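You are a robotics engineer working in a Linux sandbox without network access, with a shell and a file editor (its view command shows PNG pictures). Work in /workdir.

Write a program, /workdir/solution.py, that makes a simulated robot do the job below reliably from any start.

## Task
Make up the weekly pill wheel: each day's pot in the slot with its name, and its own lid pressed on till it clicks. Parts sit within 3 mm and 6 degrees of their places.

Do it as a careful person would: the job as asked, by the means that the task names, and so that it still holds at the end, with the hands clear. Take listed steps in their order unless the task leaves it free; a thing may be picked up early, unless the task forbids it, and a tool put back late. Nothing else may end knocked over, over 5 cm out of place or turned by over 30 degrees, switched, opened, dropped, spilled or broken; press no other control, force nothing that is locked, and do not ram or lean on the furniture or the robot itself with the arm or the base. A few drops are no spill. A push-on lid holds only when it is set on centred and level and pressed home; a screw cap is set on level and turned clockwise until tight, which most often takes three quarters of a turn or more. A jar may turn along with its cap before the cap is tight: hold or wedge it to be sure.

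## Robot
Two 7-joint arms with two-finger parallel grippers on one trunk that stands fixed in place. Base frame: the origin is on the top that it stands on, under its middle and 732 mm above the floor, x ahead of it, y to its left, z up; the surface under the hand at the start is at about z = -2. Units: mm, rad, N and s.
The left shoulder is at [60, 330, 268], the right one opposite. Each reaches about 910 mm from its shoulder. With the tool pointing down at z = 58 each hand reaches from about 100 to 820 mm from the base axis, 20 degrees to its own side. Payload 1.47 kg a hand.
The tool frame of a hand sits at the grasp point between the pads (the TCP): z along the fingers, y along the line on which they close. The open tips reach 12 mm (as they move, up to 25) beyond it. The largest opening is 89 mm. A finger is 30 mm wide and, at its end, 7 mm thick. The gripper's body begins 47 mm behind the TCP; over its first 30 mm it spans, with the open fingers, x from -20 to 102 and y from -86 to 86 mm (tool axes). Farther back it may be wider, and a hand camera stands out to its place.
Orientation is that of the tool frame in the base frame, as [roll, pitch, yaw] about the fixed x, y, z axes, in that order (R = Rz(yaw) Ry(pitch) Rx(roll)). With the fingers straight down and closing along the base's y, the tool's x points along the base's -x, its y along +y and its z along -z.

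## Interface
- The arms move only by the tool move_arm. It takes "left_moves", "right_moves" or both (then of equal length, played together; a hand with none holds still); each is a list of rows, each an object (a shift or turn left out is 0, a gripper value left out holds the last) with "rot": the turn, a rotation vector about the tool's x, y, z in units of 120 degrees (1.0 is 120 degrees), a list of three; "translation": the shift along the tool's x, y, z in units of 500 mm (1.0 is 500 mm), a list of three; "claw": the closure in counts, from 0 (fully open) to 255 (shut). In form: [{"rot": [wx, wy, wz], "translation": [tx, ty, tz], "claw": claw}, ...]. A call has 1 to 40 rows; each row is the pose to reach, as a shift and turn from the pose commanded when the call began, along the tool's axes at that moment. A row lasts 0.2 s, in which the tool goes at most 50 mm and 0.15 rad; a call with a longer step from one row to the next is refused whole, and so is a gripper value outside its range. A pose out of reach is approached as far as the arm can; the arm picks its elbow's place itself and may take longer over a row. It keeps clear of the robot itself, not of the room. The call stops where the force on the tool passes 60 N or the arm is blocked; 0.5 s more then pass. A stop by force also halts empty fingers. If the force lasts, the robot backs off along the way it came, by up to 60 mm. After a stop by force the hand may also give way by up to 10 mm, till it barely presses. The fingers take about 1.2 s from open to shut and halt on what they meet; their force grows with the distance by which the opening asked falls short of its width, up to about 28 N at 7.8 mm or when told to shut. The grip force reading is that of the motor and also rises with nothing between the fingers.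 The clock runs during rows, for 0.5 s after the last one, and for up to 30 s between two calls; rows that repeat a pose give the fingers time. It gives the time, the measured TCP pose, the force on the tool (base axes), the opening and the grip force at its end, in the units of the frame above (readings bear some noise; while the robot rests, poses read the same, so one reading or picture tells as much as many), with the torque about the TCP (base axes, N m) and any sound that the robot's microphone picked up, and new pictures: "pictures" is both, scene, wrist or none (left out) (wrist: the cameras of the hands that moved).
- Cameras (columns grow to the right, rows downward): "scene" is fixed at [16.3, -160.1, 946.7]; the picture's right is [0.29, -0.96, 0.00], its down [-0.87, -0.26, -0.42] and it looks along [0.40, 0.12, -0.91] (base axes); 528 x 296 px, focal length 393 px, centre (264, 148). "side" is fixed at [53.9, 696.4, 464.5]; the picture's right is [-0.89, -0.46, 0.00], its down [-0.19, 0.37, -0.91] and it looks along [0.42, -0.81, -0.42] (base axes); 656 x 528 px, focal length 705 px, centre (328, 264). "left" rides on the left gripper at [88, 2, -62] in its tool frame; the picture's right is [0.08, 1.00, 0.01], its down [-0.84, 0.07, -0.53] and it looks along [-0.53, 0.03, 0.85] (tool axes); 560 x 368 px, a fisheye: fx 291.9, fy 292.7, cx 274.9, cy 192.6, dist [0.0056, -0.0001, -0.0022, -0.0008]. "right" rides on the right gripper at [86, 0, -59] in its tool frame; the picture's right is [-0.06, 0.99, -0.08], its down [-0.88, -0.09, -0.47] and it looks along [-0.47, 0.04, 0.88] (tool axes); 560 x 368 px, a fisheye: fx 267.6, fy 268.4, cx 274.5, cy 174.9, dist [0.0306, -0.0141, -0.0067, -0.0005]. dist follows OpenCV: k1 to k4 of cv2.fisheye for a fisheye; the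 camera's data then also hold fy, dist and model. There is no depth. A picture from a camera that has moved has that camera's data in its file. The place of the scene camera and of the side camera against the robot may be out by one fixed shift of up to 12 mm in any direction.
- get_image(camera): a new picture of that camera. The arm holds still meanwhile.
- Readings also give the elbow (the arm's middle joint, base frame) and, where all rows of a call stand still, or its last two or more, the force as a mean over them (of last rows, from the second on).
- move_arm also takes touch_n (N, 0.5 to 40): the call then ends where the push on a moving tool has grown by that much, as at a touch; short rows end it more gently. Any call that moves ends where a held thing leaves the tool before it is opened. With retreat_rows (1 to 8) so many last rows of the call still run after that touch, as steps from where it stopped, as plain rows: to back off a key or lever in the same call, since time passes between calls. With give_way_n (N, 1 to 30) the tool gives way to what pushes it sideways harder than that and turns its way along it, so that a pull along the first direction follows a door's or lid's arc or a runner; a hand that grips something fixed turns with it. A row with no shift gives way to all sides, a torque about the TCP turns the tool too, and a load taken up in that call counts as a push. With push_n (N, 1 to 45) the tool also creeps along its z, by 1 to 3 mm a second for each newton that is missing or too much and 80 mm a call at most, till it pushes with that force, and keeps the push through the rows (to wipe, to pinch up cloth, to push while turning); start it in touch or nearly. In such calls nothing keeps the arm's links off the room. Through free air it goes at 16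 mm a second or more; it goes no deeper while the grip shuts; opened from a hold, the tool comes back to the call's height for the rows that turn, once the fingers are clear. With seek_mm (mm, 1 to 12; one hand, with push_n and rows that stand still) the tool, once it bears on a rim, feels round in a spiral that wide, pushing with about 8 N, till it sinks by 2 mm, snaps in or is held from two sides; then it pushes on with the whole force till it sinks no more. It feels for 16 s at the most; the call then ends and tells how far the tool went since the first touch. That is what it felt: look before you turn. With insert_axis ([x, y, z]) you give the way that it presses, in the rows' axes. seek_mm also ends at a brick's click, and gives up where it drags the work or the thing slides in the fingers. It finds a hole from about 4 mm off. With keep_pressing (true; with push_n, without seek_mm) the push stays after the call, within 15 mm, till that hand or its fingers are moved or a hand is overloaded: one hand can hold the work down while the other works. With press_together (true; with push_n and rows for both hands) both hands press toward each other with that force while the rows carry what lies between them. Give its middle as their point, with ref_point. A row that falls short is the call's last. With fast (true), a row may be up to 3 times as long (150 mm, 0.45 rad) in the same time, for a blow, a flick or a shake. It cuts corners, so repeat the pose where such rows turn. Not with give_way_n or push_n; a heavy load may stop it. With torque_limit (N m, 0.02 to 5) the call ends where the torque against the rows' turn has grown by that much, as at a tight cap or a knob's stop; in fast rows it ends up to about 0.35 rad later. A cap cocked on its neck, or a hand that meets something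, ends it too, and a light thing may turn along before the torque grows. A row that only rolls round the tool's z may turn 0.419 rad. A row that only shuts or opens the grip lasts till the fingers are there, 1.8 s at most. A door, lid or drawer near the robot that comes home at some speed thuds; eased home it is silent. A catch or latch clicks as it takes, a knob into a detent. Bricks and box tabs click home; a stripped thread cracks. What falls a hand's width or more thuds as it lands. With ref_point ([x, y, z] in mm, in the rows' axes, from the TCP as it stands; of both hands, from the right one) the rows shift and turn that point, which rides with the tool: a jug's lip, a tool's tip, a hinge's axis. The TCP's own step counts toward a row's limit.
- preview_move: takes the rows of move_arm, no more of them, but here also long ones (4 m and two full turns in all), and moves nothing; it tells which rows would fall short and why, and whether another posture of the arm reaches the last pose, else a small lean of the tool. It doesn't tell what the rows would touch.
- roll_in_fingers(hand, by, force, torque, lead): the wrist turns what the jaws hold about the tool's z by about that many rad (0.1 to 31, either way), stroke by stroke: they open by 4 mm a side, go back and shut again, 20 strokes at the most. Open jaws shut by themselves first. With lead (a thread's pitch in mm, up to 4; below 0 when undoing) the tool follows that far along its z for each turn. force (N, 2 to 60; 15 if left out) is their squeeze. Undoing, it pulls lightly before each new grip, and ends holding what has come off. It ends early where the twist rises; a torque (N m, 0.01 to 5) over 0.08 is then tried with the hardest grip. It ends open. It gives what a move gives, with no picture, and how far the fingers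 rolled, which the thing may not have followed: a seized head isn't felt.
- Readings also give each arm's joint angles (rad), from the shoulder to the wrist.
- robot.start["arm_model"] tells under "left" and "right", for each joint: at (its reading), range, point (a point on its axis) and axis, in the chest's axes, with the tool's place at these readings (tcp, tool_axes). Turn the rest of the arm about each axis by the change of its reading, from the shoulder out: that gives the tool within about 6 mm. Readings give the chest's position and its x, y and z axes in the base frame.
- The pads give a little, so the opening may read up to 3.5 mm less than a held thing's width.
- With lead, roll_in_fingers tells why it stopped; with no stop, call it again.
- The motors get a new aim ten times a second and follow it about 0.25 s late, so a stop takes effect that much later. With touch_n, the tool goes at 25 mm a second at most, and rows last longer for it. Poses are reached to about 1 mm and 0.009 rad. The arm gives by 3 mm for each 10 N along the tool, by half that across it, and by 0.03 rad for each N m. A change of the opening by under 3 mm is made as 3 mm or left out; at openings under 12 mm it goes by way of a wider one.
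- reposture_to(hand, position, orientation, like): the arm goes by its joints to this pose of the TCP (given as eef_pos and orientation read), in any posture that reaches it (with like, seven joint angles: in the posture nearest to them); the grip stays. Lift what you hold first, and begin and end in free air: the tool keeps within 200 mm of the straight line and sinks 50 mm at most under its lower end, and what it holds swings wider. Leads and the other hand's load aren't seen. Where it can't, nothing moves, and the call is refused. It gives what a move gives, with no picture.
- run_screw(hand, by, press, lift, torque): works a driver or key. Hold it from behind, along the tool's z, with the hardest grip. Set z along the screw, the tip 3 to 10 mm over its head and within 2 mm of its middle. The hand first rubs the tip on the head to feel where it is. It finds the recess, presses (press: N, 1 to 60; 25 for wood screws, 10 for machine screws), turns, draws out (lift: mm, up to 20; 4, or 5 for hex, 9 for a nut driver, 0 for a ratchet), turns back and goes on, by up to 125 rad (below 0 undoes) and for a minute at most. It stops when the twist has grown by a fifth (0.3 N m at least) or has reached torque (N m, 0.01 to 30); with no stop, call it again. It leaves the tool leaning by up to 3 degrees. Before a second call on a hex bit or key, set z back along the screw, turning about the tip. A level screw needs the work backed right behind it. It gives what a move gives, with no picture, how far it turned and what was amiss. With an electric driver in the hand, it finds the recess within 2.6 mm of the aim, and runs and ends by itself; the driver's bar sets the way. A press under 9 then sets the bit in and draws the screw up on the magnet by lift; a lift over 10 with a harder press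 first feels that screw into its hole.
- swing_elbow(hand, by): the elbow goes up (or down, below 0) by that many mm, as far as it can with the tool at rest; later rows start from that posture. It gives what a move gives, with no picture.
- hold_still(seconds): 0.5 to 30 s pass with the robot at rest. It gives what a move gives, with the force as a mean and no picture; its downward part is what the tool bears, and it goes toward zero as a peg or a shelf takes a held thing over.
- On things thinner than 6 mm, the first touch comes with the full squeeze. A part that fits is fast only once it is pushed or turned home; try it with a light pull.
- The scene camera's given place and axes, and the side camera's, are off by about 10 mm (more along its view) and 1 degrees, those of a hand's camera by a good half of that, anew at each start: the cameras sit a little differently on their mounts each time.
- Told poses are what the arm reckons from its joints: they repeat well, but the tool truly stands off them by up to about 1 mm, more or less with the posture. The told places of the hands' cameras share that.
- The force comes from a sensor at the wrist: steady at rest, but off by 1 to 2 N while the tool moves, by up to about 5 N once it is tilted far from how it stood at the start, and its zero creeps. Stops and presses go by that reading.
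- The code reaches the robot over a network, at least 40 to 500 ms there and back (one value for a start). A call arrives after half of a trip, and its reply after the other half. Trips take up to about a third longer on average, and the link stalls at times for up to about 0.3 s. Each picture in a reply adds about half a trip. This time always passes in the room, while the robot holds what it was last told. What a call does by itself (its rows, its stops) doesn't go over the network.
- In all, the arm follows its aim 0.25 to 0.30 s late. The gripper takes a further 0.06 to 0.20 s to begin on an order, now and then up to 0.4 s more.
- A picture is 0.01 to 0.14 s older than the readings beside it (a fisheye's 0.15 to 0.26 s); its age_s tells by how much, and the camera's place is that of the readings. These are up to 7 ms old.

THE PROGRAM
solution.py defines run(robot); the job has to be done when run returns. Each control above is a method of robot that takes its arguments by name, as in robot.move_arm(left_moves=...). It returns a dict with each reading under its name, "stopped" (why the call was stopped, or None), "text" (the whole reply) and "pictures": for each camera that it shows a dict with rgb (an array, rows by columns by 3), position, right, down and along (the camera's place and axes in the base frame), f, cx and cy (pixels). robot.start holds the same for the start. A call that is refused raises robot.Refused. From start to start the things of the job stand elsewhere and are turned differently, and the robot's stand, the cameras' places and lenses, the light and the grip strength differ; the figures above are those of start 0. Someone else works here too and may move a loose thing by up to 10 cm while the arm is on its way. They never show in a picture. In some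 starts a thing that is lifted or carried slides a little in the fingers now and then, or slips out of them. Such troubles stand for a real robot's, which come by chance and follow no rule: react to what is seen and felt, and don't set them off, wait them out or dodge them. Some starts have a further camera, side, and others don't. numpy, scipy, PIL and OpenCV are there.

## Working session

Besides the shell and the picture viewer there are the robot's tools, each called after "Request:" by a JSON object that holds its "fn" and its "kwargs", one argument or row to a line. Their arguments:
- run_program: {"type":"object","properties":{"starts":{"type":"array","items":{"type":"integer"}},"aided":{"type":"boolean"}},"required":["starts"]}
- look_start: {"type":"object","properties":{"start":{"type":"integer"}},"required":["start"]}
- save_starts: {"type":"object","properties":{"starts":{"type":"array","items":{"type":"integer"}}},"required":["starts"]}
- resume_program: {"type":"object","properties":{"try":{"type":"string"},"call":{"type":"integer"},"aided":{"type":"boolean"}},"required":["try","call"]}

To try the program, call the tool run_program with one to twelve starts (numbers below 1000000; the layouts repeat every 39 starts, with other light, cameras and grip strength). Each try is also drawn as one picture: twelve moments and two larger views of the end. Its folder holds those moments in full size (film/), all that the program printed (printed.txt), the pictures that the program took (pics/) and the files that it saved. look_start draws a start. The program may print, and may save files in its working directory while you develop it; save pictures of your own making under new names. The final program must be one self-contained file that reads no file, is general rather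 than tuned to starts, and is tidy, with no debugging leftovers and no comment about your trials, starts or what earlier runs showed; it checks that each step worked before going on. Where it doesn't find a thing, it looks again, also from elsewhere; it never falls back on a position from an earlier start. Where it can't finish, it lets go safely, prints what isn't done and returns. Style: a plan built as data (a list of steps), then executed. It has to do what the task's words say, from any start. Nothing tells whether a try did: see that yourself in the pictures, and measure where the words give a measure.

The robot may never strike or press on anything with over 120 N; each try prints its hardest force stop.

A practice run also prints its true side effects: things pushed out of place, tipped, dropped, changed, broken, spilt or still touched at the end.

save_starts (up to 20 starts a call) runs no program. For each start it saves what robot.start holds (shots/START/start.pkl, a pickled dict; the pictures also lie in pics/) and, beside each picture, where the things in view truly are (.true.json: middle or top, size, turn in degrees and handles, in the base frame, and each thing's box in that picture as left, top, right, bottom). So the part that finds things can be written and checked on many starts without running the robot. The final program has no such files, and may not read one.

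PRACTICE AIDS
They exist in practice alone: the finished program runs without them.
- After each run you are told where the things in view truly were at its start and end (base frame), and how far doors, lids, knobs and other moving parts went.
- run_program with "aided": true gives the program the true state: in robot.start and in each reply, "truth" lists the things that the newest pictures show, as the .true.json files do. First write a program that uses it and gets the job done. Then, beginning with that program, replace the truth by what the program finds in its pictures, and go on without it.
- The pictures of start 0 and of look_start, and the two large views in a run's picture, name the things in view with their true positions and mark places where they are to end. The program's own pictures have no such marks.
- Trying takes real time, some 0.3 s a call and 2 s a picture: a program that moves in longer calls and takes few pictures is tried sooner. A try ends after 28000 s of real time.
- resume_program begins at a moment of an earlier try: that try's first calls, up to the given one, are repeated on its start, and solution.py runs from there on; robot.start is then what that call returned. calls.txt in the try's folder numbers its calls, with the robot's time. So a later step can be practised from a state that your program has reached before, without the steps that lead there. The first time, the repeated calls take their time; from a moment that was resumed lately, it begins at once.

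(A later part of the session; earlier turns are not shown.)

Request:
{"fn": "run_program", "kwargs": {
  "starts": [78,89,91,92,93,95,96,97,98,103,105,110],
  "aided": true
}}

```text
start 78: the program ran to its end; ended at 766 s after 413 calls; force stops 0; side effects: none; picture: runs/012_start78/film.png
truly, at the start (base frame, mm): pill wheel base middle [364.0, -32.0, 15.0], turned -81.0 degrees; monday pot middle [397.0, 291.0, 20.0], turned 90.0 degrees; tuesday pot middle [228.0, 106.0, 18.0], turned 13.0 degrees; wednesday pot middle [503.0, 254.0, 17.0], turned 76.0 degrees; thursday pot middle [464.0, 132.0, 20.0], turned -72.0 degrees; friday pot middle [151.0, 242.0, 14.0], turned 75.0 degrees; saturday pot middle [394.0, 153.0, 20.0], turned -79.0 degrees; sunday pot middle [333.0, 117.0, 20.0], turned -87.0 degrees; monday lid middle [336.0, -198.0, 15.0], turned -92.0 degrees; tuesday lid middle [348.0, -367.0, 9.0], turned 2.0 degrees; wednesday lid middle [254.0, -158.0, 15.0], turned 24.0 degrees; thursday lid middle [487.0, -139.0, 12.0], turned -62.0 degrees; friday lid middle [325.0, -301.0, 15.0], turned 81.0 degrees; saturday lid middle [240.0, -360.0, 9.0], turned -127.0 degrees; sunday lid middle [448.0, -250.0, 15.0], turned -6.0 degrees; white pot board middle [363.0, 198.0, 1.0], turned -89.0 degrees
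truly, at the end (base frame, mm): pill wheel base middle [364.0, -31.0, 15.0], turned -81.0 degrees; monday pot middle [322.0, -37.0, 38.0], turned -81.0 degrees; tuesday pot middle [333.0, -2.0, 38.0], turned -133.0 degrees; wednesday pot middle [368.0, 12.0, 38.0], turned 176.0 degrees; thursday pot middle [400.0, -7.0, 38.0], turned 125.0 degrees; friday pot middle [405.0, -44.0, 38.0], turned 73.0 degrees; saturday pot middle [381.0, -71.0, 38.0], turned 22.0 degrees; sunday pot middle [343.0, -68.0, 38.0], turned -30.0 degrees; monday lid middle [322.0, -37.0, 59.0], turned -81.0 degrees; tuesday lid middle [333.0, -2.0, 59.0], turned -133.0 degrees; wednesday lid middle [368.0, 12.0, 59.0], turned 176.0 degrees; thursday lid middle [400.0, -7.0, 59.0], turned 125.0 degrees; friday lid middle [405.0, -44.0, 59.0], turned 73.0 degrees; saturday lid middle [381.0, -71.0, 59.0], turned 21.0 degrees; sunday lid middle [343.0, -68.0, 59.0], turned -30.0 degrees; filter cap middle [284.0, -537.0, 17.0], turned -85.0 degrees
92 Trying to seat the Monday pot: the Monday pot did not go down into its slot
123 Trying to seat the Tuesday pot: the arm was stopped: stopped in row 5 (left hand): the held thing left the tool; the commanded pose is now the measured one
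173 Trying to seat the Wednesday pot: the arm was stopped: stopped in row 6 (left hand): the held thing left the tool; the commanded pose is now the measured one
219 Trying to seat the Friday pot: the Friday pot is not where it was seen
413 The pill wheel is made up.

start 89: the program ran to its end; ended at 597 s after 334 calls; force stops 0; side effects: none; picture: runs/012_start89/film.png
truly, at the start (base frame, mm): pill wheel base middle [382.0, 79.0, 15.0], turned -113.0 degrees; monday pot middle [510.0, 381.0, 20.0], turned 59.0 degrees; tuesday pot middle [309.0, 272.0, 20.0], turned -91.0 degrees; wednesday pot middle [540.0, 328.0, 20.0], turned -99.0 degrees; thursday pot middle [386.0, -71.0, 20.0], turned 36.0 degrees; friday pot middle [256.0, 389.0, 14.0], turned -163.0 degrees; saturday pot middle [436.0, 389.0, 20.0], turned 135.0 degrees; sunday pot middle [276.0, -215.0, 20.0], turned -45.0 degrees; monday lid middle [162.0, -223.0, 12.0], turned -129.0 degrees; tuesday lid middle [529.0, 192.0, 15.0], turned -81.0 degrees; wednesday lid middle [210.0, -47.0, 15.0], turned 152.0 degrees; thursday lid middle [440.0, -192.0, 15.0], turned 84.0 degrees; friday lid middle [376.0, 254.0, 15.0], turned 83.0 degrees; saturday lid middle [372.0, -195.0, 15.0], turned -159.0 degrees; sunday lid middle [186.0, -144.0, 15.0], turned -34.0 degrees; muslin cloth middle [398.0, 554.0, 21.0], its own corners [[420.0, 558.0, -1.0], [360.0, 449.0, -1.0], [456.0, 490.0, -1.0], [426.0, 677.0, -1.0]], 25% lying open
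truly, at the end (base frame, mm): pill wheel base middle [382.0, 79.0, 15.0], turned -113.0 degrees; monday pot middle [344.0, 95.0, 37.0], turned -113.0 degrees; tuesday pot middle [371.0, 120.0, 37.0], turned -165.0 degrees; wednesday pot middle [407.0, 113.0, 37.0], turned 144.0 degrees; thursday pot middle [424.0, 82.0, 37.0], turned 92.0 degrees; friday pot middle [410.0, 47.0, 37.0], turned 41.0 degrees; saturday pot middle [375.0, 38.0, 37.0], turned -10.0 degrees; sunday pot middle [345.0, 60.0, 37.0], turned -62.0 degrees; monday lid middle [344.0, 95.0, 58.0], turned -113.0 degrees; tuesday lid middle [371.0, 120.0, 58.0], turned -165.0 degrees; wednesday lid middle [407.0, 113.0, 58.0], turned 144.0 degrees; thursday lid middle [424.0, 82.0, 58.0], turned 92.0 degrees; friday lid middle [410.0, 47.0, 58.0], turned 41.0 degrees; saturday lid middle [375.0, 38.0, 58.0], turned -11.0 degrees; sunday lid middle [345.0, 60.0, 58.0], turned -62.0 degrees; saline vial middle [266.0, -488.0, 33.0], turned -123.0 degrees
326 Trying to check the finished wheel: the Thursday lid has clicked, but is not seen in its place
334 The pill wheel is made up.

start 91: the program ran to its end; ended at 700 s after 402 calls; force stops 0; side effects: none; picture: runs/012_start91/film.png
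truly, at the start (base frame, mm): pill wheel base middle [327.0, 47.0, 18.0], turned -97.0 degrees; monday pot middle [320.0, 331.0, 23.0], turned -67.0 degrees; tuesday pot middle [487.0, -130.0, 23.0], turned 80.0 degrees; wednesday pot middle [412.0, 220.0, 23.0], turned 44.0 degrees; thursday pot middle [233.0, 351.0, 23.0], turned -43.0 degrees; friday pot middle [169.0, 229.0, 23.0], turned 145.0 degrees; saturday pot middle [340.0, 240.0, 23.0], turned -68.0 degrees; sunday pot middle [281.0, 197.0, 23.0], turned 39.0 degrees; monday lid middle [265.0, -106.0, 18.0], turned 84.0 degrees; tuesday lid middle [406.0, -213.0, 18.0], turned -91.0 degrees; wednesday lid middle [487.0, -234.0, 18.0], turned -6.0 degrees; thursday lid middle [424.0, -76.0, 18.0], turned -160.0 degrees; friday lid middle [358.0, -293.0, 11.0], turned 173.0 degrees; saturday lid middle [275.0, -235.0, 18.0], turned -81.0 degrees; sunday lid middle [381.0, 375.0, 18.0], turned 154.0 degrees; grey lid board middle [365.0, -173.0, 3.0], turned -81.0 degrees
truly, at the end (base frame, mm): pill wheel base middle [327.0, 47.0, 18.0], turned -97.0 degrees; monday pot middle [283.0, 53.0, 42.0], turned -97.0 degrees; tuesday pot middle [304.0, 86.0, 42.0], turned -148.0 degrees; wednesday pot middle [344.0, 90.0, 42.0], turned 160.0 degrees; thursday pot middle [371.0, 62.0, 42.0], turned 109.0 degrees; friday pot middle [367.0, 23.0, 42.0], turned 57.0 degrees; saturday pot middle [333.0, 2.0, 42.0], turned 6.0 degrees; sunday pot middle [296.0, 15.0, 42.0], turned -46.0 degrees; monday lid middle [283.0, 53.0, 64.0], turned -97.0 degrees; tuesday lid middle [304.0, 86.0, 64.0], turned -148.0 degrees; wednesday lid middle [344.0, 90.0, 64.0], turned 160.0 degrees; thursday lid middle [371.0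, 62.0, 64.0], turned 109.0 degrees; friday lid middle [367.0, 23.0, 64.0], turned 58.0 degrees; saturday lid middle [333.0, 2.0, 64.0], turned 5.0 degrees; sunday lid middle [296.0, 15.0, 64.0], turned -46.0 degrees; muslin cloth middle [174.0, 498.0, 22.0], its own corners [[194.0, 510.0, 0.0], [177.0, 387.0, 0.0], [251.0, 459.0, 0.0], [156.0, 622.0, 0.0]], 25% lying open
177 Trying to seat the Saturday pot: the Saturday pot did not go down into its slot
187 Trying to seat the Saturday pot: the Saturday pot is not where it was seen
197 Trying to seat the Saturday pot: the left arm fell short of its goal
278 Trying to click the Wednesday lid on: the Wednesday lid did not go into the pot's mouth
364 Trying to click the Sunday lid on: the Sunday lid did not go into the pot's mouth
394 Trying to check the finished wheel: the Sunday lid has clicked, but is not seen in its place
402 The pill wheel is made up.

start 92: the program ran to its end; ended at 625 s after 357 calls; force stops 0; side effects: none; picture: runs/012_start92/film.png
truly, at the start (base frame, mm): pill wheel base middle [373.0, -109.0, 9.0], turned -109.0 degrees; monday pot middle [418.0, 210.0, 14.0], turned -24.0 degrees; tuesday pot middle [216.0, 61.0, 10.0], turned 41.0 degrees; wednesday pot middle [326.0, 91.0, 14.0], turned -30.0 degrees; thursday pot middle [394.0, -418.0, 14.0], turned 132.0 degrees; friday pot middle [163.0, 138.0, 8.0], turned 168.0 degrees; saturday pot middle [524.0, 205.0, 8.0], turned -93.0 degrees; sunday pot middle [298.0, -268.0, 14.0], turned -96.0 degrees; monday lid middle [481.0, 31.0, 9.0], turned 146.0 degrees; tuesday lid middle [404.0, 84.0, 9.0], turned 72.0 degrees; wednesday lid middle [192.0, -261.0, 6.0], turned 150.0 degrees; thursday lid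 middle [452.0, -338.0, 8.0], turned 111.0 degrees; friday lid middle [422.0, -251.0, 9.0], turned 158.0 degrees; saturday lid middle [233.0, -431.0, 5.0], turned 88.0 degrees; sunday lid middle [358.0, -273.0, 9.0], turned -88.0 degrees; white pot board middle [369.0, 127.0, -4.0], turned -97.0 degrees
truly, at the end (base frame, mm): pill wheel base middle [374.0, -110.0, 9.0], turned -109.0 degrees; monday pot middle [336.0, -98.0, 30.0], turned -109.0 degrees; tuesday pot middle [362.0, -72.0, 30.0], turned -160.0 degrees; wednesday pot middle [396.0, -77.0, 30.0], turned 149.0 degrees; thursday pot middle [414.0, -105.0, 30.0], turned 97.0 degrees; friday pot middle [403.0, -138.0, 30.0], turned 46.0 degrees; saturday pot middle [371.0, -150.0, 30.0], turned -6.0 degrees; sunday pot middle [341.0, -131.0, 30.0], turned -57.0 degrees; monday lid middle [336.0, -98.0, 50.0], turned -109.0 degrees; tuesday lid middle [362.0, -72.0, 50.0], turned -160.0 degrees; wednesday lid middle [396.0, -77.0, 50.0], turned 149.0 degrees; thursday lid middle [414.0, -105.0, 50.0], turned 97.0 degrees; friday lid middle [403.0, -138.0, 50.0], turned 46.0 degrees; saturday lid middle [371.0, -150.0, 50.0], turned -6.0 degrees; sunday lid middle [341.0, -131.0, 50.0], turned -57.0 degrees; jet cone middle [283.0, -532.0, 17.0], turned -105.0 degrees
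241 Trying to click the Wednesday lid on: the left arm fell short of its goal
349 Trying to check the finished wheel: the Tuesday lid has clicked, but is not seen in its place
355 Trying to check the finished wheel: the Tuesday lid has clicked, but is not seen in its place
357 Not done: check the finished wheel

start 93: the program ran to its end; ended at 667 s after 413 calls; force stops 0; side effects: none; picture: runs/012_start93/film.png
truly, at the start (base frame, mm): pill wheel base middle [362.0, 46.0, 10.0], turned -85.0 degrees; monday pot middle [475.0, 266.0, 15.0], turned 118.0 degrees; tuesday pot middle [206.0, 265.0, 15.0], turned 148.0 degrees; wednesday pot middle [324.0, -227.0, 15.0], turned -88.0 degrees; thursday pot middle [287.0, 342.0, 15.0], turned 117.0 degrees; friday pot middle [200.0, 376.0, 13.0], turned 64.0 degrees; saturday pot middle [308.0, 247.0, 15.0], turned -96.0 degrees; sunday pot middle [411.0, 407.0, 12.0], turned -51.0 degrees; monday lid middle [388.0, -131.0, 11.0], turned 148.0 degrees; tuesday lid middle [213.0, -262.0, 5.0], turned -140.0 degrees; wednesday lid middle [257.0, -124.0, 11.0], turned -91.0 degrees; thursday lid middle [456.0, -116.0, 11.0], turned -96.0 degrees; friday lid middle [323.0, -122.0, 11.0], turned -107.0 degrees; saturday lid middle [453.0, -236.0, 11.0], turned 1.0 degrees; sunday lid middle [369.0, 211.0, 11.0], turned 5.0 degrees; pill wheel leaflet middle [632.0, -1.0, 118.0], turned -88.0 degrees
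truly, at the end (base frame, mm): pill wheel base middle [362.0, 47.0, 10.0], turned -86.0 degrees; monday pot middle [322.0, 43.0, 32.0], turned -86.0 degrees; tuesday pot middle [336.0, 76.0, 32.0], turned -137.0 degrees; wednesday pot middle [369.0, 86.0, 32.0], turned 171.0 degrees; thursday pot middle [398.0, 66.0, 32.0], turned 120.0 degrees; friday pot middle [400.0, 31.0, 32.0], turned 68.0 degrees; saturday pot middle [375.0, 8.0, 32.0], turned 17.0 degrees; sunday pot middle [340.0, 13.0, 32.0], turned -34.0 degrees; monday lid middle [322.0, 43.0, 51.0], turned -86.0 degrees; tuesday lid middle [336.0, 76.0, 51.0], turned -137.0 degrees; wednesday lid middle [369.0, 86.0, 51.0], turned 171.0 degrees; thursday lid middle [398.0, 66.0, 51.0], turned 120.0 degrees; friday lid middle [400.0, 31.0, 51.0], turned 68.0 degrees; saturday lid middle [375.0, 8.0, 51.0], turned 17.0 degrees; sunday lid middle [340.0, 13.0, 51.0], turned -35.0 degrees; muslin cloth middle [253.0, 522.0, 17.0], its own corners [[273.0, 531.0, -5.0], [242.0, 411.0, -5.0], [324.0, 474.0, -5.0], [249.0, 647.0, -5.0]], 25% lying open
101 Trying to seat the Tuesday pot: the fingers did not get down round the Tuesday pot
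139 Trying to seat the Thursday pot: the Thursday pot is not where it was seen
189 Trying to seat the Friday pot: the arm was stopped: stopped in row 5 (left hand): the held thing left the tool; the commanded pose is now the measured one
362 Trying to click the Saturday lid on: the Saturday lid did not go into the pot's mouth
413 The pill wheel is made up.

start 95: the program ran to its end; ended at 707 s after 344 calls; force stops 0; side effects: none; picture: runs/012_start95/film.png
truly, at the start (base frame, mm): pill wheel base middle [339.0, 16.0, 8.0], turned -102.0 degrees; monday pot middle [277.0, -257.0, 13.0], turned 89.0 degrees; tuesday pot middle [237.0, 219.0, 13.0], turned 101.0 degrees; wednesday pot middle [495.0, 190.0, 13.0], turned -6.0 degrees; thursday pot middle [288.0, 348.0, 13.0], turned -143.0 degrees; friday pot middle [336.0, 208.0, 13.0], turned 85.0 degrees; saturday pot middle [293.0, -128.0, 13.0], turned 87.0 degrees; sunday pot middle [372.0, -134.0, 13.0], turned -79.0 degrees; monday lid middle [194.0, -277.0, 8.0], turned 61.0 degrees; tuesday lid middle [408.0, -322.0, 6.0], turned 20.0 degrees; wednesday lid middle [185.0, -155.0, 6.0], turned 102.0 degrees; thursday lid middle [405.0, 171.0, 8.0], turned -12.0 degrees; friday lid middle [353.0, 317.0, 8.0], turned -89.0 degrees; saturday lid middle [421.0, 293.0, 8.0], turned 107.0 degrees; sunday lid middle [279.0, -306.0, 5.0], turned 2.0 degrees; pill wheel leaflet middle [648.0, 63.0, 118.0], turned -97.0 degrees
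truly, at the end (base frame, mm): pill wheel base middle [340.0, 16.0, 8.0], turned -102.0 degrees; monday pot middle [301.0, 24.0, 29.0], turned -102.0 degrees; tuesday pot middle [323.0, 52.0, 29.0], turned -154.0 degrees; wednesday pot middle [357.0, 51.0, 29.0], turned 155.0 degrees; thursday pot middle [379.0, 24.0, 29.0], turned 103.0 degrees; friday pot middle [371.0, -9.0, 29.0], turned 52.0 degrees; saturday pot middle [341.0, -25.0, 29.0], turned 0.0 degrees; sunday pot middle [309.0, -9.0, 29.0], turned -51.0 degrees; monday lid middle [301.0, 24.0, 49.0], turned -102.0 degrees; tuesday lid middle [323.0, 52.0, 49.0], turned -154.0 degrees; wednesday lid middle [357.0, 51.0, 49.0], turned 154.0 degrees; thursday lid middle [379.0, 24.0, 49.0], turned 103.0 degrees; friday lid middle [371.0, -9.0, 49.0], turned 51.0 degrees; saturday lid middle [341.0, -25.0, 49.0], turned 0.0 degrees; sunday lid middle [309.0, -9.0, 49.0], turned -52.0 degrees; nose piece middle [258.0, -547.0, 18.0], turned -81.0 degrees
311 Trying to click the Sunday lid on: the Sunday lid did not go into the pot's mouth
344 The pill wheel is made up.

start 96: the program ran to its end; ended at 672 s after 387 calls; force stops 0; side effects: none; picture: runs/012_start96/film.png
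truly, at the start (base frame, mm): pill wheel base middle [320.0, 159.0, 16.0], turned 0.0 degrees; monday pot middle [443.0, 441.0, 21.0], turned 112.0 degrees; tuesday pot middle [485.0, 365.0, 21.0], turned -8.0 degrees; wednesday pot middle [530.0, 440.0, 20.0], turned 107.0 degrees; thursday pot middle [260.0, 322.0, 21.0], turned -147.0 degrees; friday pot middle [175.0, 423.0, 15.0], turned -39.0 degrees; saturday pot middle [495.0, 290.0, 21.0], turned 6.0 degrees; sunday pot middle [366.0, 435.0, 21.0], turned -101.0 degrees; monday lid middle [285.0, -9.0, 16.0], turned -101.0 degrees; tuesday lid middle [269.0, -143.0, 16.0], turned 148.0 degrees; wednesday lid middle [224.0, 4.0, 16.0], turned -104.0 degrees; thursday lid middle [407.0, -33.0, 16.0], turned -109.0 degrees; friday lid middle [172.0, -161.0, 13.0], turned 21.0 degrees; saturday lid middle [203.0, -98.0, 16.0], turned -102.0 degrees; sunday lid middle [381.0, -184.0, 16.0], turned 121.0 degrees; pill wheel leaflet middle [628.0, 123.0, 122.0], turned -99.0 degrees
truly, at the end (base frame, mm): pill wheel base middle [321.0, 159.0, 16.0], turned 0.0 degrees; monday pot middle [321.0, 117.0, 38.0], turned 0.0 degrees; tuesday pot middle [288.0, 132.0, 38.0], turned -51.0 degrees; wednesday pot middle [281.0, 168.0, 38.0], turned -103.0 degrees; thursday pot middle [303.0, 197.0, 38.0], turned -154.0 degrees; friday pot middle [340.0, 196.0, 38.0], turned 155.0 degrees; saturday pot middle [362.0, 168.0, 38.0], turned 103.0 degrees; sunday pot middle [354.0, 133.0, 38.0], turned 51.0 degrees; monday lid middle [321.0, 117.0, 58.0], turned 0.0 degrees; tuesday lid middle [288.0, 132.0, 58.0], turned -52.0 degrees; wednesday lid middle [281.0, 168.0, 58.0], turned -103.0 degrees; thursday lid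 middle [303.0, 197.0, 58.0], turned -154.0 degrees; friday lid middle [340.0, 196.0, 58.0], turned 154.0 degrees; saturday lid middle [362.0, 168.0, 58.0], turned 103.0 degrees; sunday lid middle [354.0, 133.0, 58.0], turned 51.0 degrees; nebuliser compressor middle [244.0, -639.0, 39.0], turned -99.0 degrees
87 Trying to seat the Monday pot: the arm was stopped: stopped in row 13 (left hand): the held thing left the tool; the commanded pose is now the measured one
103 Trying to seat the Monday pot: the arm was stopped: stopped in row 6 (left hand): the held thing left the tool; the commanded pose is now the measured one
126 Trying to seat the Monday pot: there is no room to set the Monday pot down
128 Trying to seat the Monday pot: there is no room to set the Monday pot down
137 Trying to seat the Monday pot: the Monday pot is not where it was seen
387 The pill wheel is made up.

start 97: the program ran to its end; ended at 566 s after 341 calls; force stops 0; side effects: none; picture: runs/012_start97/film.png
truly, at the start (base frame, mm): pill wheel base middle [385.0, -36.0, 11.0], turned 176.0 degrees; monday pot middle [396.0, 256.0, 15.0], turned -80.0 degrees; tuesday pot middle [427.0, 289.0, 15.0], turned -27.0 degrees; wednesday pot middle [239.0, 139.0, 15.0], turned -152.0 degrees; thursday pot middle [328.0, -174.0, 15.0], turned -173.0 degrees; friday pot middle [342.0, -339.0, 15.0], turned -73.0 degrees; saturday pot middle [468.0, -359.0, 15.0], turned -149.0 degrees; sunday pot middle [309.0, 283.0, 15.0], turned 127.0 degrees; monday lid middle [240.0, 252.0, 10.0], turned -135.0 degrees; tuesday lid middle [506.0, -283.0, 6.0], turned -6.0 degrees; wednesday lid middle [237.0, -173.0, 10.0], turned 10.0 degrees; thursday lid middle [454.0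, -210.0, 10.0], turned -100.0 degrees; friday lid middle [327.0, 147.0, 10.0], turned 84.0 degrees; saturday lid middle [238.0, -355.0, 10.0], turned 32.0 degrees; sunday lid middle [398.0, 162.0, 10.0], turned 146.0 degrees; grey lid board middle [355.0, -254.0, -4.0], turned -92.0 degrees
truly, at the end (base frame, mm): pill wheel base middle [386.0, -35.0, 11.0], turned 176.0 degrees; monday pot middle [389.0, 8.0, 34.0], turned 176.0 degrees; tuesday pot middle [421.0, -9.0, 34.0], turned 125.0 degrees; wednesday pot middle [428.0, -47.0, 34.0], turned 73.0 degrees; thursday pot middle [402.0, -75.0, 34.0], turned 22.0 degrees; friday pot middle [365.0, -74.0, 34.0], turned -30.0 degrees; saturday pot middle [343.0, -42.0, 34.0], turned -81.0 degrees; sunday pot middle [354.0, -5.0, 34.0], turned -132.0 degrees; monday lid middle [389.0, 8.0, 56.0], turned 176.0 degrees; tuesday lid middle [421.0, -9.0, 56.0], turned 125.0 degrees; wednesday lid middle [428.0, -47.0, 56.0], turned 73.0 degrees; thursday lid middle [402.0, -75.0, 56.0], turned 22.0 degrees; friday lid middle [365.0, -74.0, 56.0], turned -30.0 degrees; saturday lid middle [343.0, -42.0, 56.0], turned -81.0 degrees; sunday lid middle [354.0, -5.0, 56.0], turned -133.0 degrees; filter cap middle [230.0, -515.0, 12.0], turned -107.0 degrees
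333 Trying to check the finished wheel: the Wednesday lid has clicked, but is not seen in its place
339 Trying to check the finished wheel: the Sunday lid has clicked, but is not seen in its place
341 Not done: check the finished wheel

start 98: the program ran to its end; ended at 606 s after 344 calls; force stops 0; side effects: none; picture: runs/012_start98/film.png
truly, at the start (base frame, mm): pill wheel base middle [352.0, 11.0, 16.0], turned -76.0 degrees; monday pot middle [366.0, 339.0, 17.0], turned 69.0 degrees; tuesday pot middle [247.0, 161.0, 21.0], turned -76.0 degrees; wednesday pot middle [299.0, 280.0, 21.0], turned -64.0 degrees; thursday pot middle [447.0, -152.0, 21.0], turned -81.0 degrees; friday pot middle [114.0, 230.0, 15.0], turned 129.0 degrees; saturday pot middle [377.0, 167.0, 21.0], turned -77.0 degrees; sunday pot middle [330.0, -146.0, 21.0], turned 33.0 degrees; monday lid middle [495.0, -291.0, 16.0], turned 32.0 degrees; tuesday lid middle [440.0, -345.0, 13.0], turned 90.0 degrees; wednesday lid middle [434.0, 128.0, 16.0], turned -147.0 degrees; thursday lid middle [312.0, 164.0, 16.0], turned -80.0 degrees; friday lid middle [217.0, -221.0, 13.0], turned 156.0 degrees; saturday lid middle [232.0, -173.0, 16.0], turned 77.0 degrees; sunday lid middle [362.0, -348.0, 13.0], turned -176.0 degrees; pill wheel leaflet middle [607.0, 47.0, 138.0], turned -88.0 degrees
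truly, at the end (base frame, mm): pill wheel base middle [353.0, 9.0, 16.0], turned -77.0 degrees; monday pot middle [146.0, 40.0, 15.0], turned -166.0 degrees; tuesday pot middle [247.0, 161.0, 21.0], turned -76.0 degrees; wednesday pot middle [353.0, 50.0, 37.0], turned -180.0 degrees; thursday pot middle [385.0, 34.0, 37.0], turned 129.0 degrees; friday pot middle [393.0, -1.0, 37.0], turned 78.0 degrees; saturday pot middle [371.0, -27.0, 37.0], turned 26.0 degrees; sunday pot middle [336.0, -27.0, 37.0], turned -25.0 degrees; monday lid middle [495.0, -291.0, 16.0], turned 32.0 degrees; tuesday lid middle [440.0, -345.0, 13.0], turned 90.0 degrees; wednesday lid middle [353.0, 50.0, 57.0], turned -180.0 degrees; thursday lid middle [385.0, 34.0, 57.0], turned 129.0 degrees; friday lid middle [393.0, -1.0, 57.0], turned 78.0 degrees; saturday lid middle [371.0, -27.0, 57.0], turned 26.0 degrees; sunday lid middle [336.0, -27.0, 57.0], turned -25.0 degrees; filter cap middle [304.0, -541.0, 19.0], turned -80.0 degrees
86 Trying to seat the Monday pot: the arm was stopped: stopped in row 6 (left hand): the held thing left the tool; the commanded pose is now the measured one
105 Trying to seat the Monday pot: the Monday pot is not where it was seen
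127 Trying to seat the Monday pot: there is no room to set the Monday pot down
129 Trying to seat the Monday pot: there is no room to set the Monday pot down
130 Trying to seat the Monday pot: there is no room to set the Monday pot down
131 Trying to seat the Monday pot: there is no room to set the Monday pot down
132 Trying to seat the Monday pot: there is no room to set the Monday pot down
133 Trying to seat the Monday pot: there is no room to set the Monday pot down
134 Trying to seat the Monday pot: there is no room to set the Monday pot down
135 Trying to seat the Tuesday pot: there is no room to set the Monday pot down
136 Trying to seat the Tuesday pot: there is no room to set the Monday pot down
137 Trying to seat the Tuesday pot: there is no room to set the Monday pot down
138 Trying to seat the Tuesday pot: there is no room to set the Monday pot down
139 Trying to seat the Tuesday pot: there is no room to set the Monday pot down
140 Trying to seat the Tuesday pot: there is no room to set the Monday pot down
141 Trying to seat the Tuesday pot: there is no room to set the Monday pot down
142 Trying to seat the Tuesday pot: there is no room to set the Monday pot down
143 Trying to seat the Tuesday pot: there is no room to set the Monday pot down
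144 Trying to seat the Wednesday pot: there is no room to set the Monday pot down
145 Trying to seat the Wednesday pot: there is no room to set the Monday pot down
146 Trying to seat the Wednesday pot: there is no room to set the Monday pot down
147 Trying to seat the Wednesday pot: there is no room to set the Monday pot down
148 Trying to seat the Wednesday pot: there is no room to set the Monday pot down
149 Trying to seat the Wednesday pot: there is no room to set the Monday pot down
150 Trying to seat the Wednesday pot: there is no room to set the Monday pot down
151 Trying to seat the Wednesday pot: there is no room to set the Monday pot down
344 Not done: seat the Monday pot; seat the Tuesday pot; click the Monday lid on; click the Tuesday lid on

start 103: the program ran to its end; ended at 2062 s after 1260 calls; force stops 0; side effects: none; picture: runs/012_start103/film.png
truly, at the start (base frame, mm): pill wheel base middle [278.0, 292.0, 8.0], turned -63.0 degrees; monday pot middle [107.0, 436.0, 14.0], turned -111.0 degrees; tuesday pot middle [155.0, 582.0, 14.0], turned 88.0 degrees; wednesday pot middle [212.0, 129.0, 14.0], turned -117.0 degrees; thursday pot middle [200.0, 461.0, 14.0], turned 110.0 degrees; friday pot middle [-25.0, 537.0, 8.0], turned 72.0 degrees; saturday pot middle [252.0, 651.0, 8.0], turned -2.0 degrees; sunday pot middle [303.0, -21.0, 14.0], turned -167.0 degrees; monday lid middle [318.0, 472.0, 9.0], turned 38.0 degrees; tuesday lid middle [384.0, 37.0, 9.0], turned -90.0 degrees; wednesday lid middle [185.0, 41.0, 6.0], turned -77.0 degrees; thursday lid middle [409.0, 172.0, 9.0], turned 155.0 degrees; friday lid middle [356.0, 177.0, 9.0], turned 77.0 degrees; saturday lid middle [217.0, -50.0, 7.0], turned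 -83.0 degrees; sunday lid middle [334.0, 589.0, 9.0], turned 162.0 degrees; muslin cloth middle [91.0, 738.0, 14.0], its own corners [[110.0, 750.0, -7.0], [102.0, 627.0, -7.0], [171.0, 704.0, -7.0], [64.0, 860.0, -7.0]], 25% lying open
truly, at the end (base frame, mm): pill wheel base middle [279.0, 291.0, 8.0], turned -64.0 degrees; monday pot middle [318.0, 120.0, 15.0], turned 71.0 degrees; tuesday pot middle [387.0, 397.0, 8.0], turned -115.0 degrees; wednesday pot middle [271.0, 332.0, 30.0], turned -167.0 degrees; thursday pot middle [305.0, 324.0, 30.0], turned 142.0 degrees; friday pot middle [321.0, 292.0, 30.0], turned 90.0 degrees; saturday pot middle [305.0, 259.0, 30.0], turned 38.0 degrees; sunday pot middle [271.0, 251.0, 30.0], turned -13.0 degrees; monday lid middle [318.0, 472.0, 9.0], turned 38.0 degrees; tuesday lid middle [384.0, 37.0, 9.0], turned -90.0 degrees; wednesday lid middle [271.0, 332.0, 50.0], turned -167.0 degrees; thursday lid middle [305.0, 324.0, 50.0], turned 142.0 degrees; friday lid middle [321.0, 292.0, 50.0], turned 90.0 degrees; saturday lid middle [305.0, 259.0, 50.0], turned 38.0 degrees; sunday lid middle [271.0, 251.0, 50.0], turned -13.0 degrees; white pot board middle [223.0, 519.0, -5.0], turned -77.0 degrees
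149 Trying to seat the Monday pot: the Monday pot cannot be taken in a way that serves at the wheel
219 Trying to seat the Monday pot: the Monday pot cannot be taken in a way that serves at the wheel
289 Trying to seat the Monday pot: the Monday pot cannot be taken in a way that serves at the wheel
359 Trying to seat the Monday pot: the Monday pot cannot be taken in a way that serves at the wheel
429 Trying to seat the Monday pot: the Monday pot cannot be taken in a way that serves at the wheel
437 Trying to seat the Monday pot: the arm was stopped: stopped in row 7 (left hand): the held thing left the tool; the commanded pose is now the measured one
460 Trying to seat the Monday pot: there is no room to set the Monday pot down
462 Trying to seat the Monday pot: there is no room to set the Monday pot down
474 Trying to seat the Monday pot: the Monday pot is not where it was seen
547 Trying to seat the Tuesday pot: the Tuesday pot cannot be taken in a way that serves at the wheel
617 Trying to seat the Tuesday pot: the Tuesday pot cannot be taken in a way that serves at the wheel
687 Trying to seat the Tuesday pot: the Tuesday pot cannot be taken in a way that serves at the wheel
757 Trying to seat the Tuesday pot: the Tuesday pot cannot be taken in a way that serves at the wheel
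793 Trying to seat the Tuesday pot: the arm was stopped: stopped in row 5 (left hand): the held thing left the tool; the commanded pose is now the measured one
871 Trying to seat the Tuesday pot: the Tuesday pot cannot be taken in a way that serves at the wheel
941 Trying to seat the Tuesday pot: the Tuesday pot cannot be taken in a way that serves at the wheel
1011 Trying to seat the Tuesday pot: the Tuesday pot cannot be taken in a way that serves at the wheel
1081 Trying to seat the Tuesday pot: the Tuesday pot cannot be taken in a way that serves at the wheel
1260 Not done: seat the Monday pot; seat the Tuesday pot; click the Monday lid on; click the Tuesday lid on

start 105: the program ran to its end; ended at 624 s after 370 calls; force stops 0; side effects: none; picture: runs/012_start105/film.png
truly, at the start (base frame, mm): pill wheel base middle [336.0, 4.0, 17.0], turned -103.0 degrees; monday pot middle [400.0, 294.0, 22.0], turned 13.0 degrees; tuesday pot middle [225.0, 163.0, 21.0], turned -132.0 degrees; wednesday pot middle [329.0, -329.0, 22.0], turned 27.0 degrees; thursday pot middle [309.0, 152.0, 22.0], turned 87.0 degrees; friday pot middle [150.0, 252.0, 15.0], turned -13.0 degrees; saturday pot middle [396.0, 163.0, 22.0], turned 59.0 degrees; sunday pot middle [487.0, 129.0, 19.0], turned -100.0 degrees; monday lid middle [233.0, -336.0, 13.0], turned 3.0 degrees; tuesday lid middle [466.0, 291.0, 16.0], turned 172.0 degrees; wednesday lid middle [167.0, -146.0, 10.0], turned 149.0 degrees; thursday lid middle [441.0, -326.0, 10.0], turned 54.0 degrees; friday lid middle [452.0, -148.0, 14.0], turned -22.0 degrees; saturday lid middle [212.0, -262.0, 16.0], turned -97.0 degrees; sunday lid middle [346.0, -175.0, 16.0], turned -90.0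 degrees; white pot board middle [363.0, 224.0, 2.0], turned -97.0 degrees
truly, at the end (base frame, mm): pill wheel base middle [387.0, -19.0, 17.0], turned -102.0 degrees; monday pot middle [342.0, -8.0, 41.0], turned -102.0 degrees; tuesday pot middle [367.0, 22.0, 41.0], turned -153.0 degrees; wednesday pot middle [407.0, 23.0, 41.0], turned 155.0 degrees; thursday pot middle [431.0, -7.0, 41.0], turned 104.0 degrees; friday pot middle [424.0, -46.0, 41.0], turned 52.0 degrees; saturday pot middle [388.0, -64.0, 41.0], turned 1.0 degrees; sunday pot middle [352.0, -47.0, 41.0], turned -51.0 degrees; monday lid middle [342.0, -8.0, 63.0], turned -102.0 degrees; tuesday lid middle [367.0, 22.0, 63.0], turned -154.0 degrees; wednesday lid middle [407.0, 23.0, 63.0], turned 155.0 degrees; thursday lid middle [431.0, -7.0, 63.0], turned 104.0 degrees; friday lid middle [424.0, -46.0, 63.0], turned 52.0 degrees; saturday lid middle [388.0, -64.0, 63.0], turned 1.0 degrees; sunday lid middle [352.0, -47.0, 63.0], turned -51.0 degrees; saline vial middle [276.0, -523.0, 33.0], turned -96.0 degrees
370 The pill wheel is made up.

start 110: the program ran to its end; ended at 726 s after 456 calls; force stops 0; side effects: none; picture: runs/012_start110/film.png
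truly, at the start (base frame, mm): pill wheel base middle [213.0, 108.0, 11.0], turned 74.0 degrees; monday pot middle [381.0, 375.0, 17.0], turned 124.0 degrees; tuesday pot middle [221.0, 293.0, 17.0], turned -80.0 degrees; wednesday pot middle [277.0, 389.0, 17.0], turned -84.0 degrees; thursday pot middle [446.0, 431.0, 17.0], turned -26.0 degrees; friday pot middle [121.0, 445.0, 10.0], turned 62.0 degrees; saturday pot middle [430.0, 220.0, 14.0], turned -74.0 degrees; sunday pot middle [278.0, 278.0, 17.0], turned 114.0 degrees; monday lid middle [413.0, -204.0, 11.0], turned -15.0 degrees; tuesday lid middle [431.0, -28.0, 11.0], turned -118.0 degrees; wednesday lid middle [173.0, -133.0, 11.0], turned 152.0 degrees; thursday lid middle [274.0, -67.0, 11.0], turned 76.0 degrees; friday lid middle [272.0, -229.0, 5.0], turned 179.0 degrees; saturday lid middle [182.0, -211.0, 9.0], turned 78.0 degrees; sunday lid middle [353.0, -34.0, 11.0], turned 94.0 degrees; white pot board middle [330.0, 339.0, -3.0], turned -92.0 degrees
truly, at the end (base frame, mm): pill wheel base middle [213.0, 109.0, 11.0], turned 73.0 degrees; monday pot middle [255.0, 96.0, 35.0], turned 74.0 degrees; tuesday pot middle [230.0, 69.0, 35.0], turned 22.0 degrees; wednesday pot middle [192.0, 71.0, 35.0], turned -30.0 degrees; thursday pot middle [170.0, 103.0, 35.0], turned -81.0 degrees; friday pot middle [181.0, 139.0, 35.0], turned -133.0 degrees; saturday pot middle [217.0, 153.0, 35.0], turned 176.0 degrees; sunday pot middle [249.0, 134.0, 35.0], turned 124.0 degrees; monday lid middle [255.0, 96.0, 57.0], turned 74.0 degrees; tuesday lid middle [230.0, 69.0, 57.0], turned 21.0 degrees; wednesday lid middle [192.0, 71.0, 57.0], turned -30.0 degrees; thursday lid middle [170.0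, 103.0, 57.0], turned -81.0 degrees; friday lid middle [181.0, 139.0, 57.0], turned -133.0 degrees; saturday lid middle [217.0, 153.0, 57.0], turned 176.0 degrees; sunday lid middle [249.0, 134.0, 57.0], turned 124.0 degrees; saline vial middle [294.0, -471.0, 29.0], turned -106.0 degrees
81 Trying to seat the Monday pot: the Monday pot is not where it was seen
303 Trying to click the Saturday lid on: the fingers did not get down round the Saturday lid
322 Trying to click the Saturday lid on: the Saturday lid is not where it was seen
395 Trying to click the Saturday lid on: the Saturday lid is out of reach
456 The pill wheel is made up.
```

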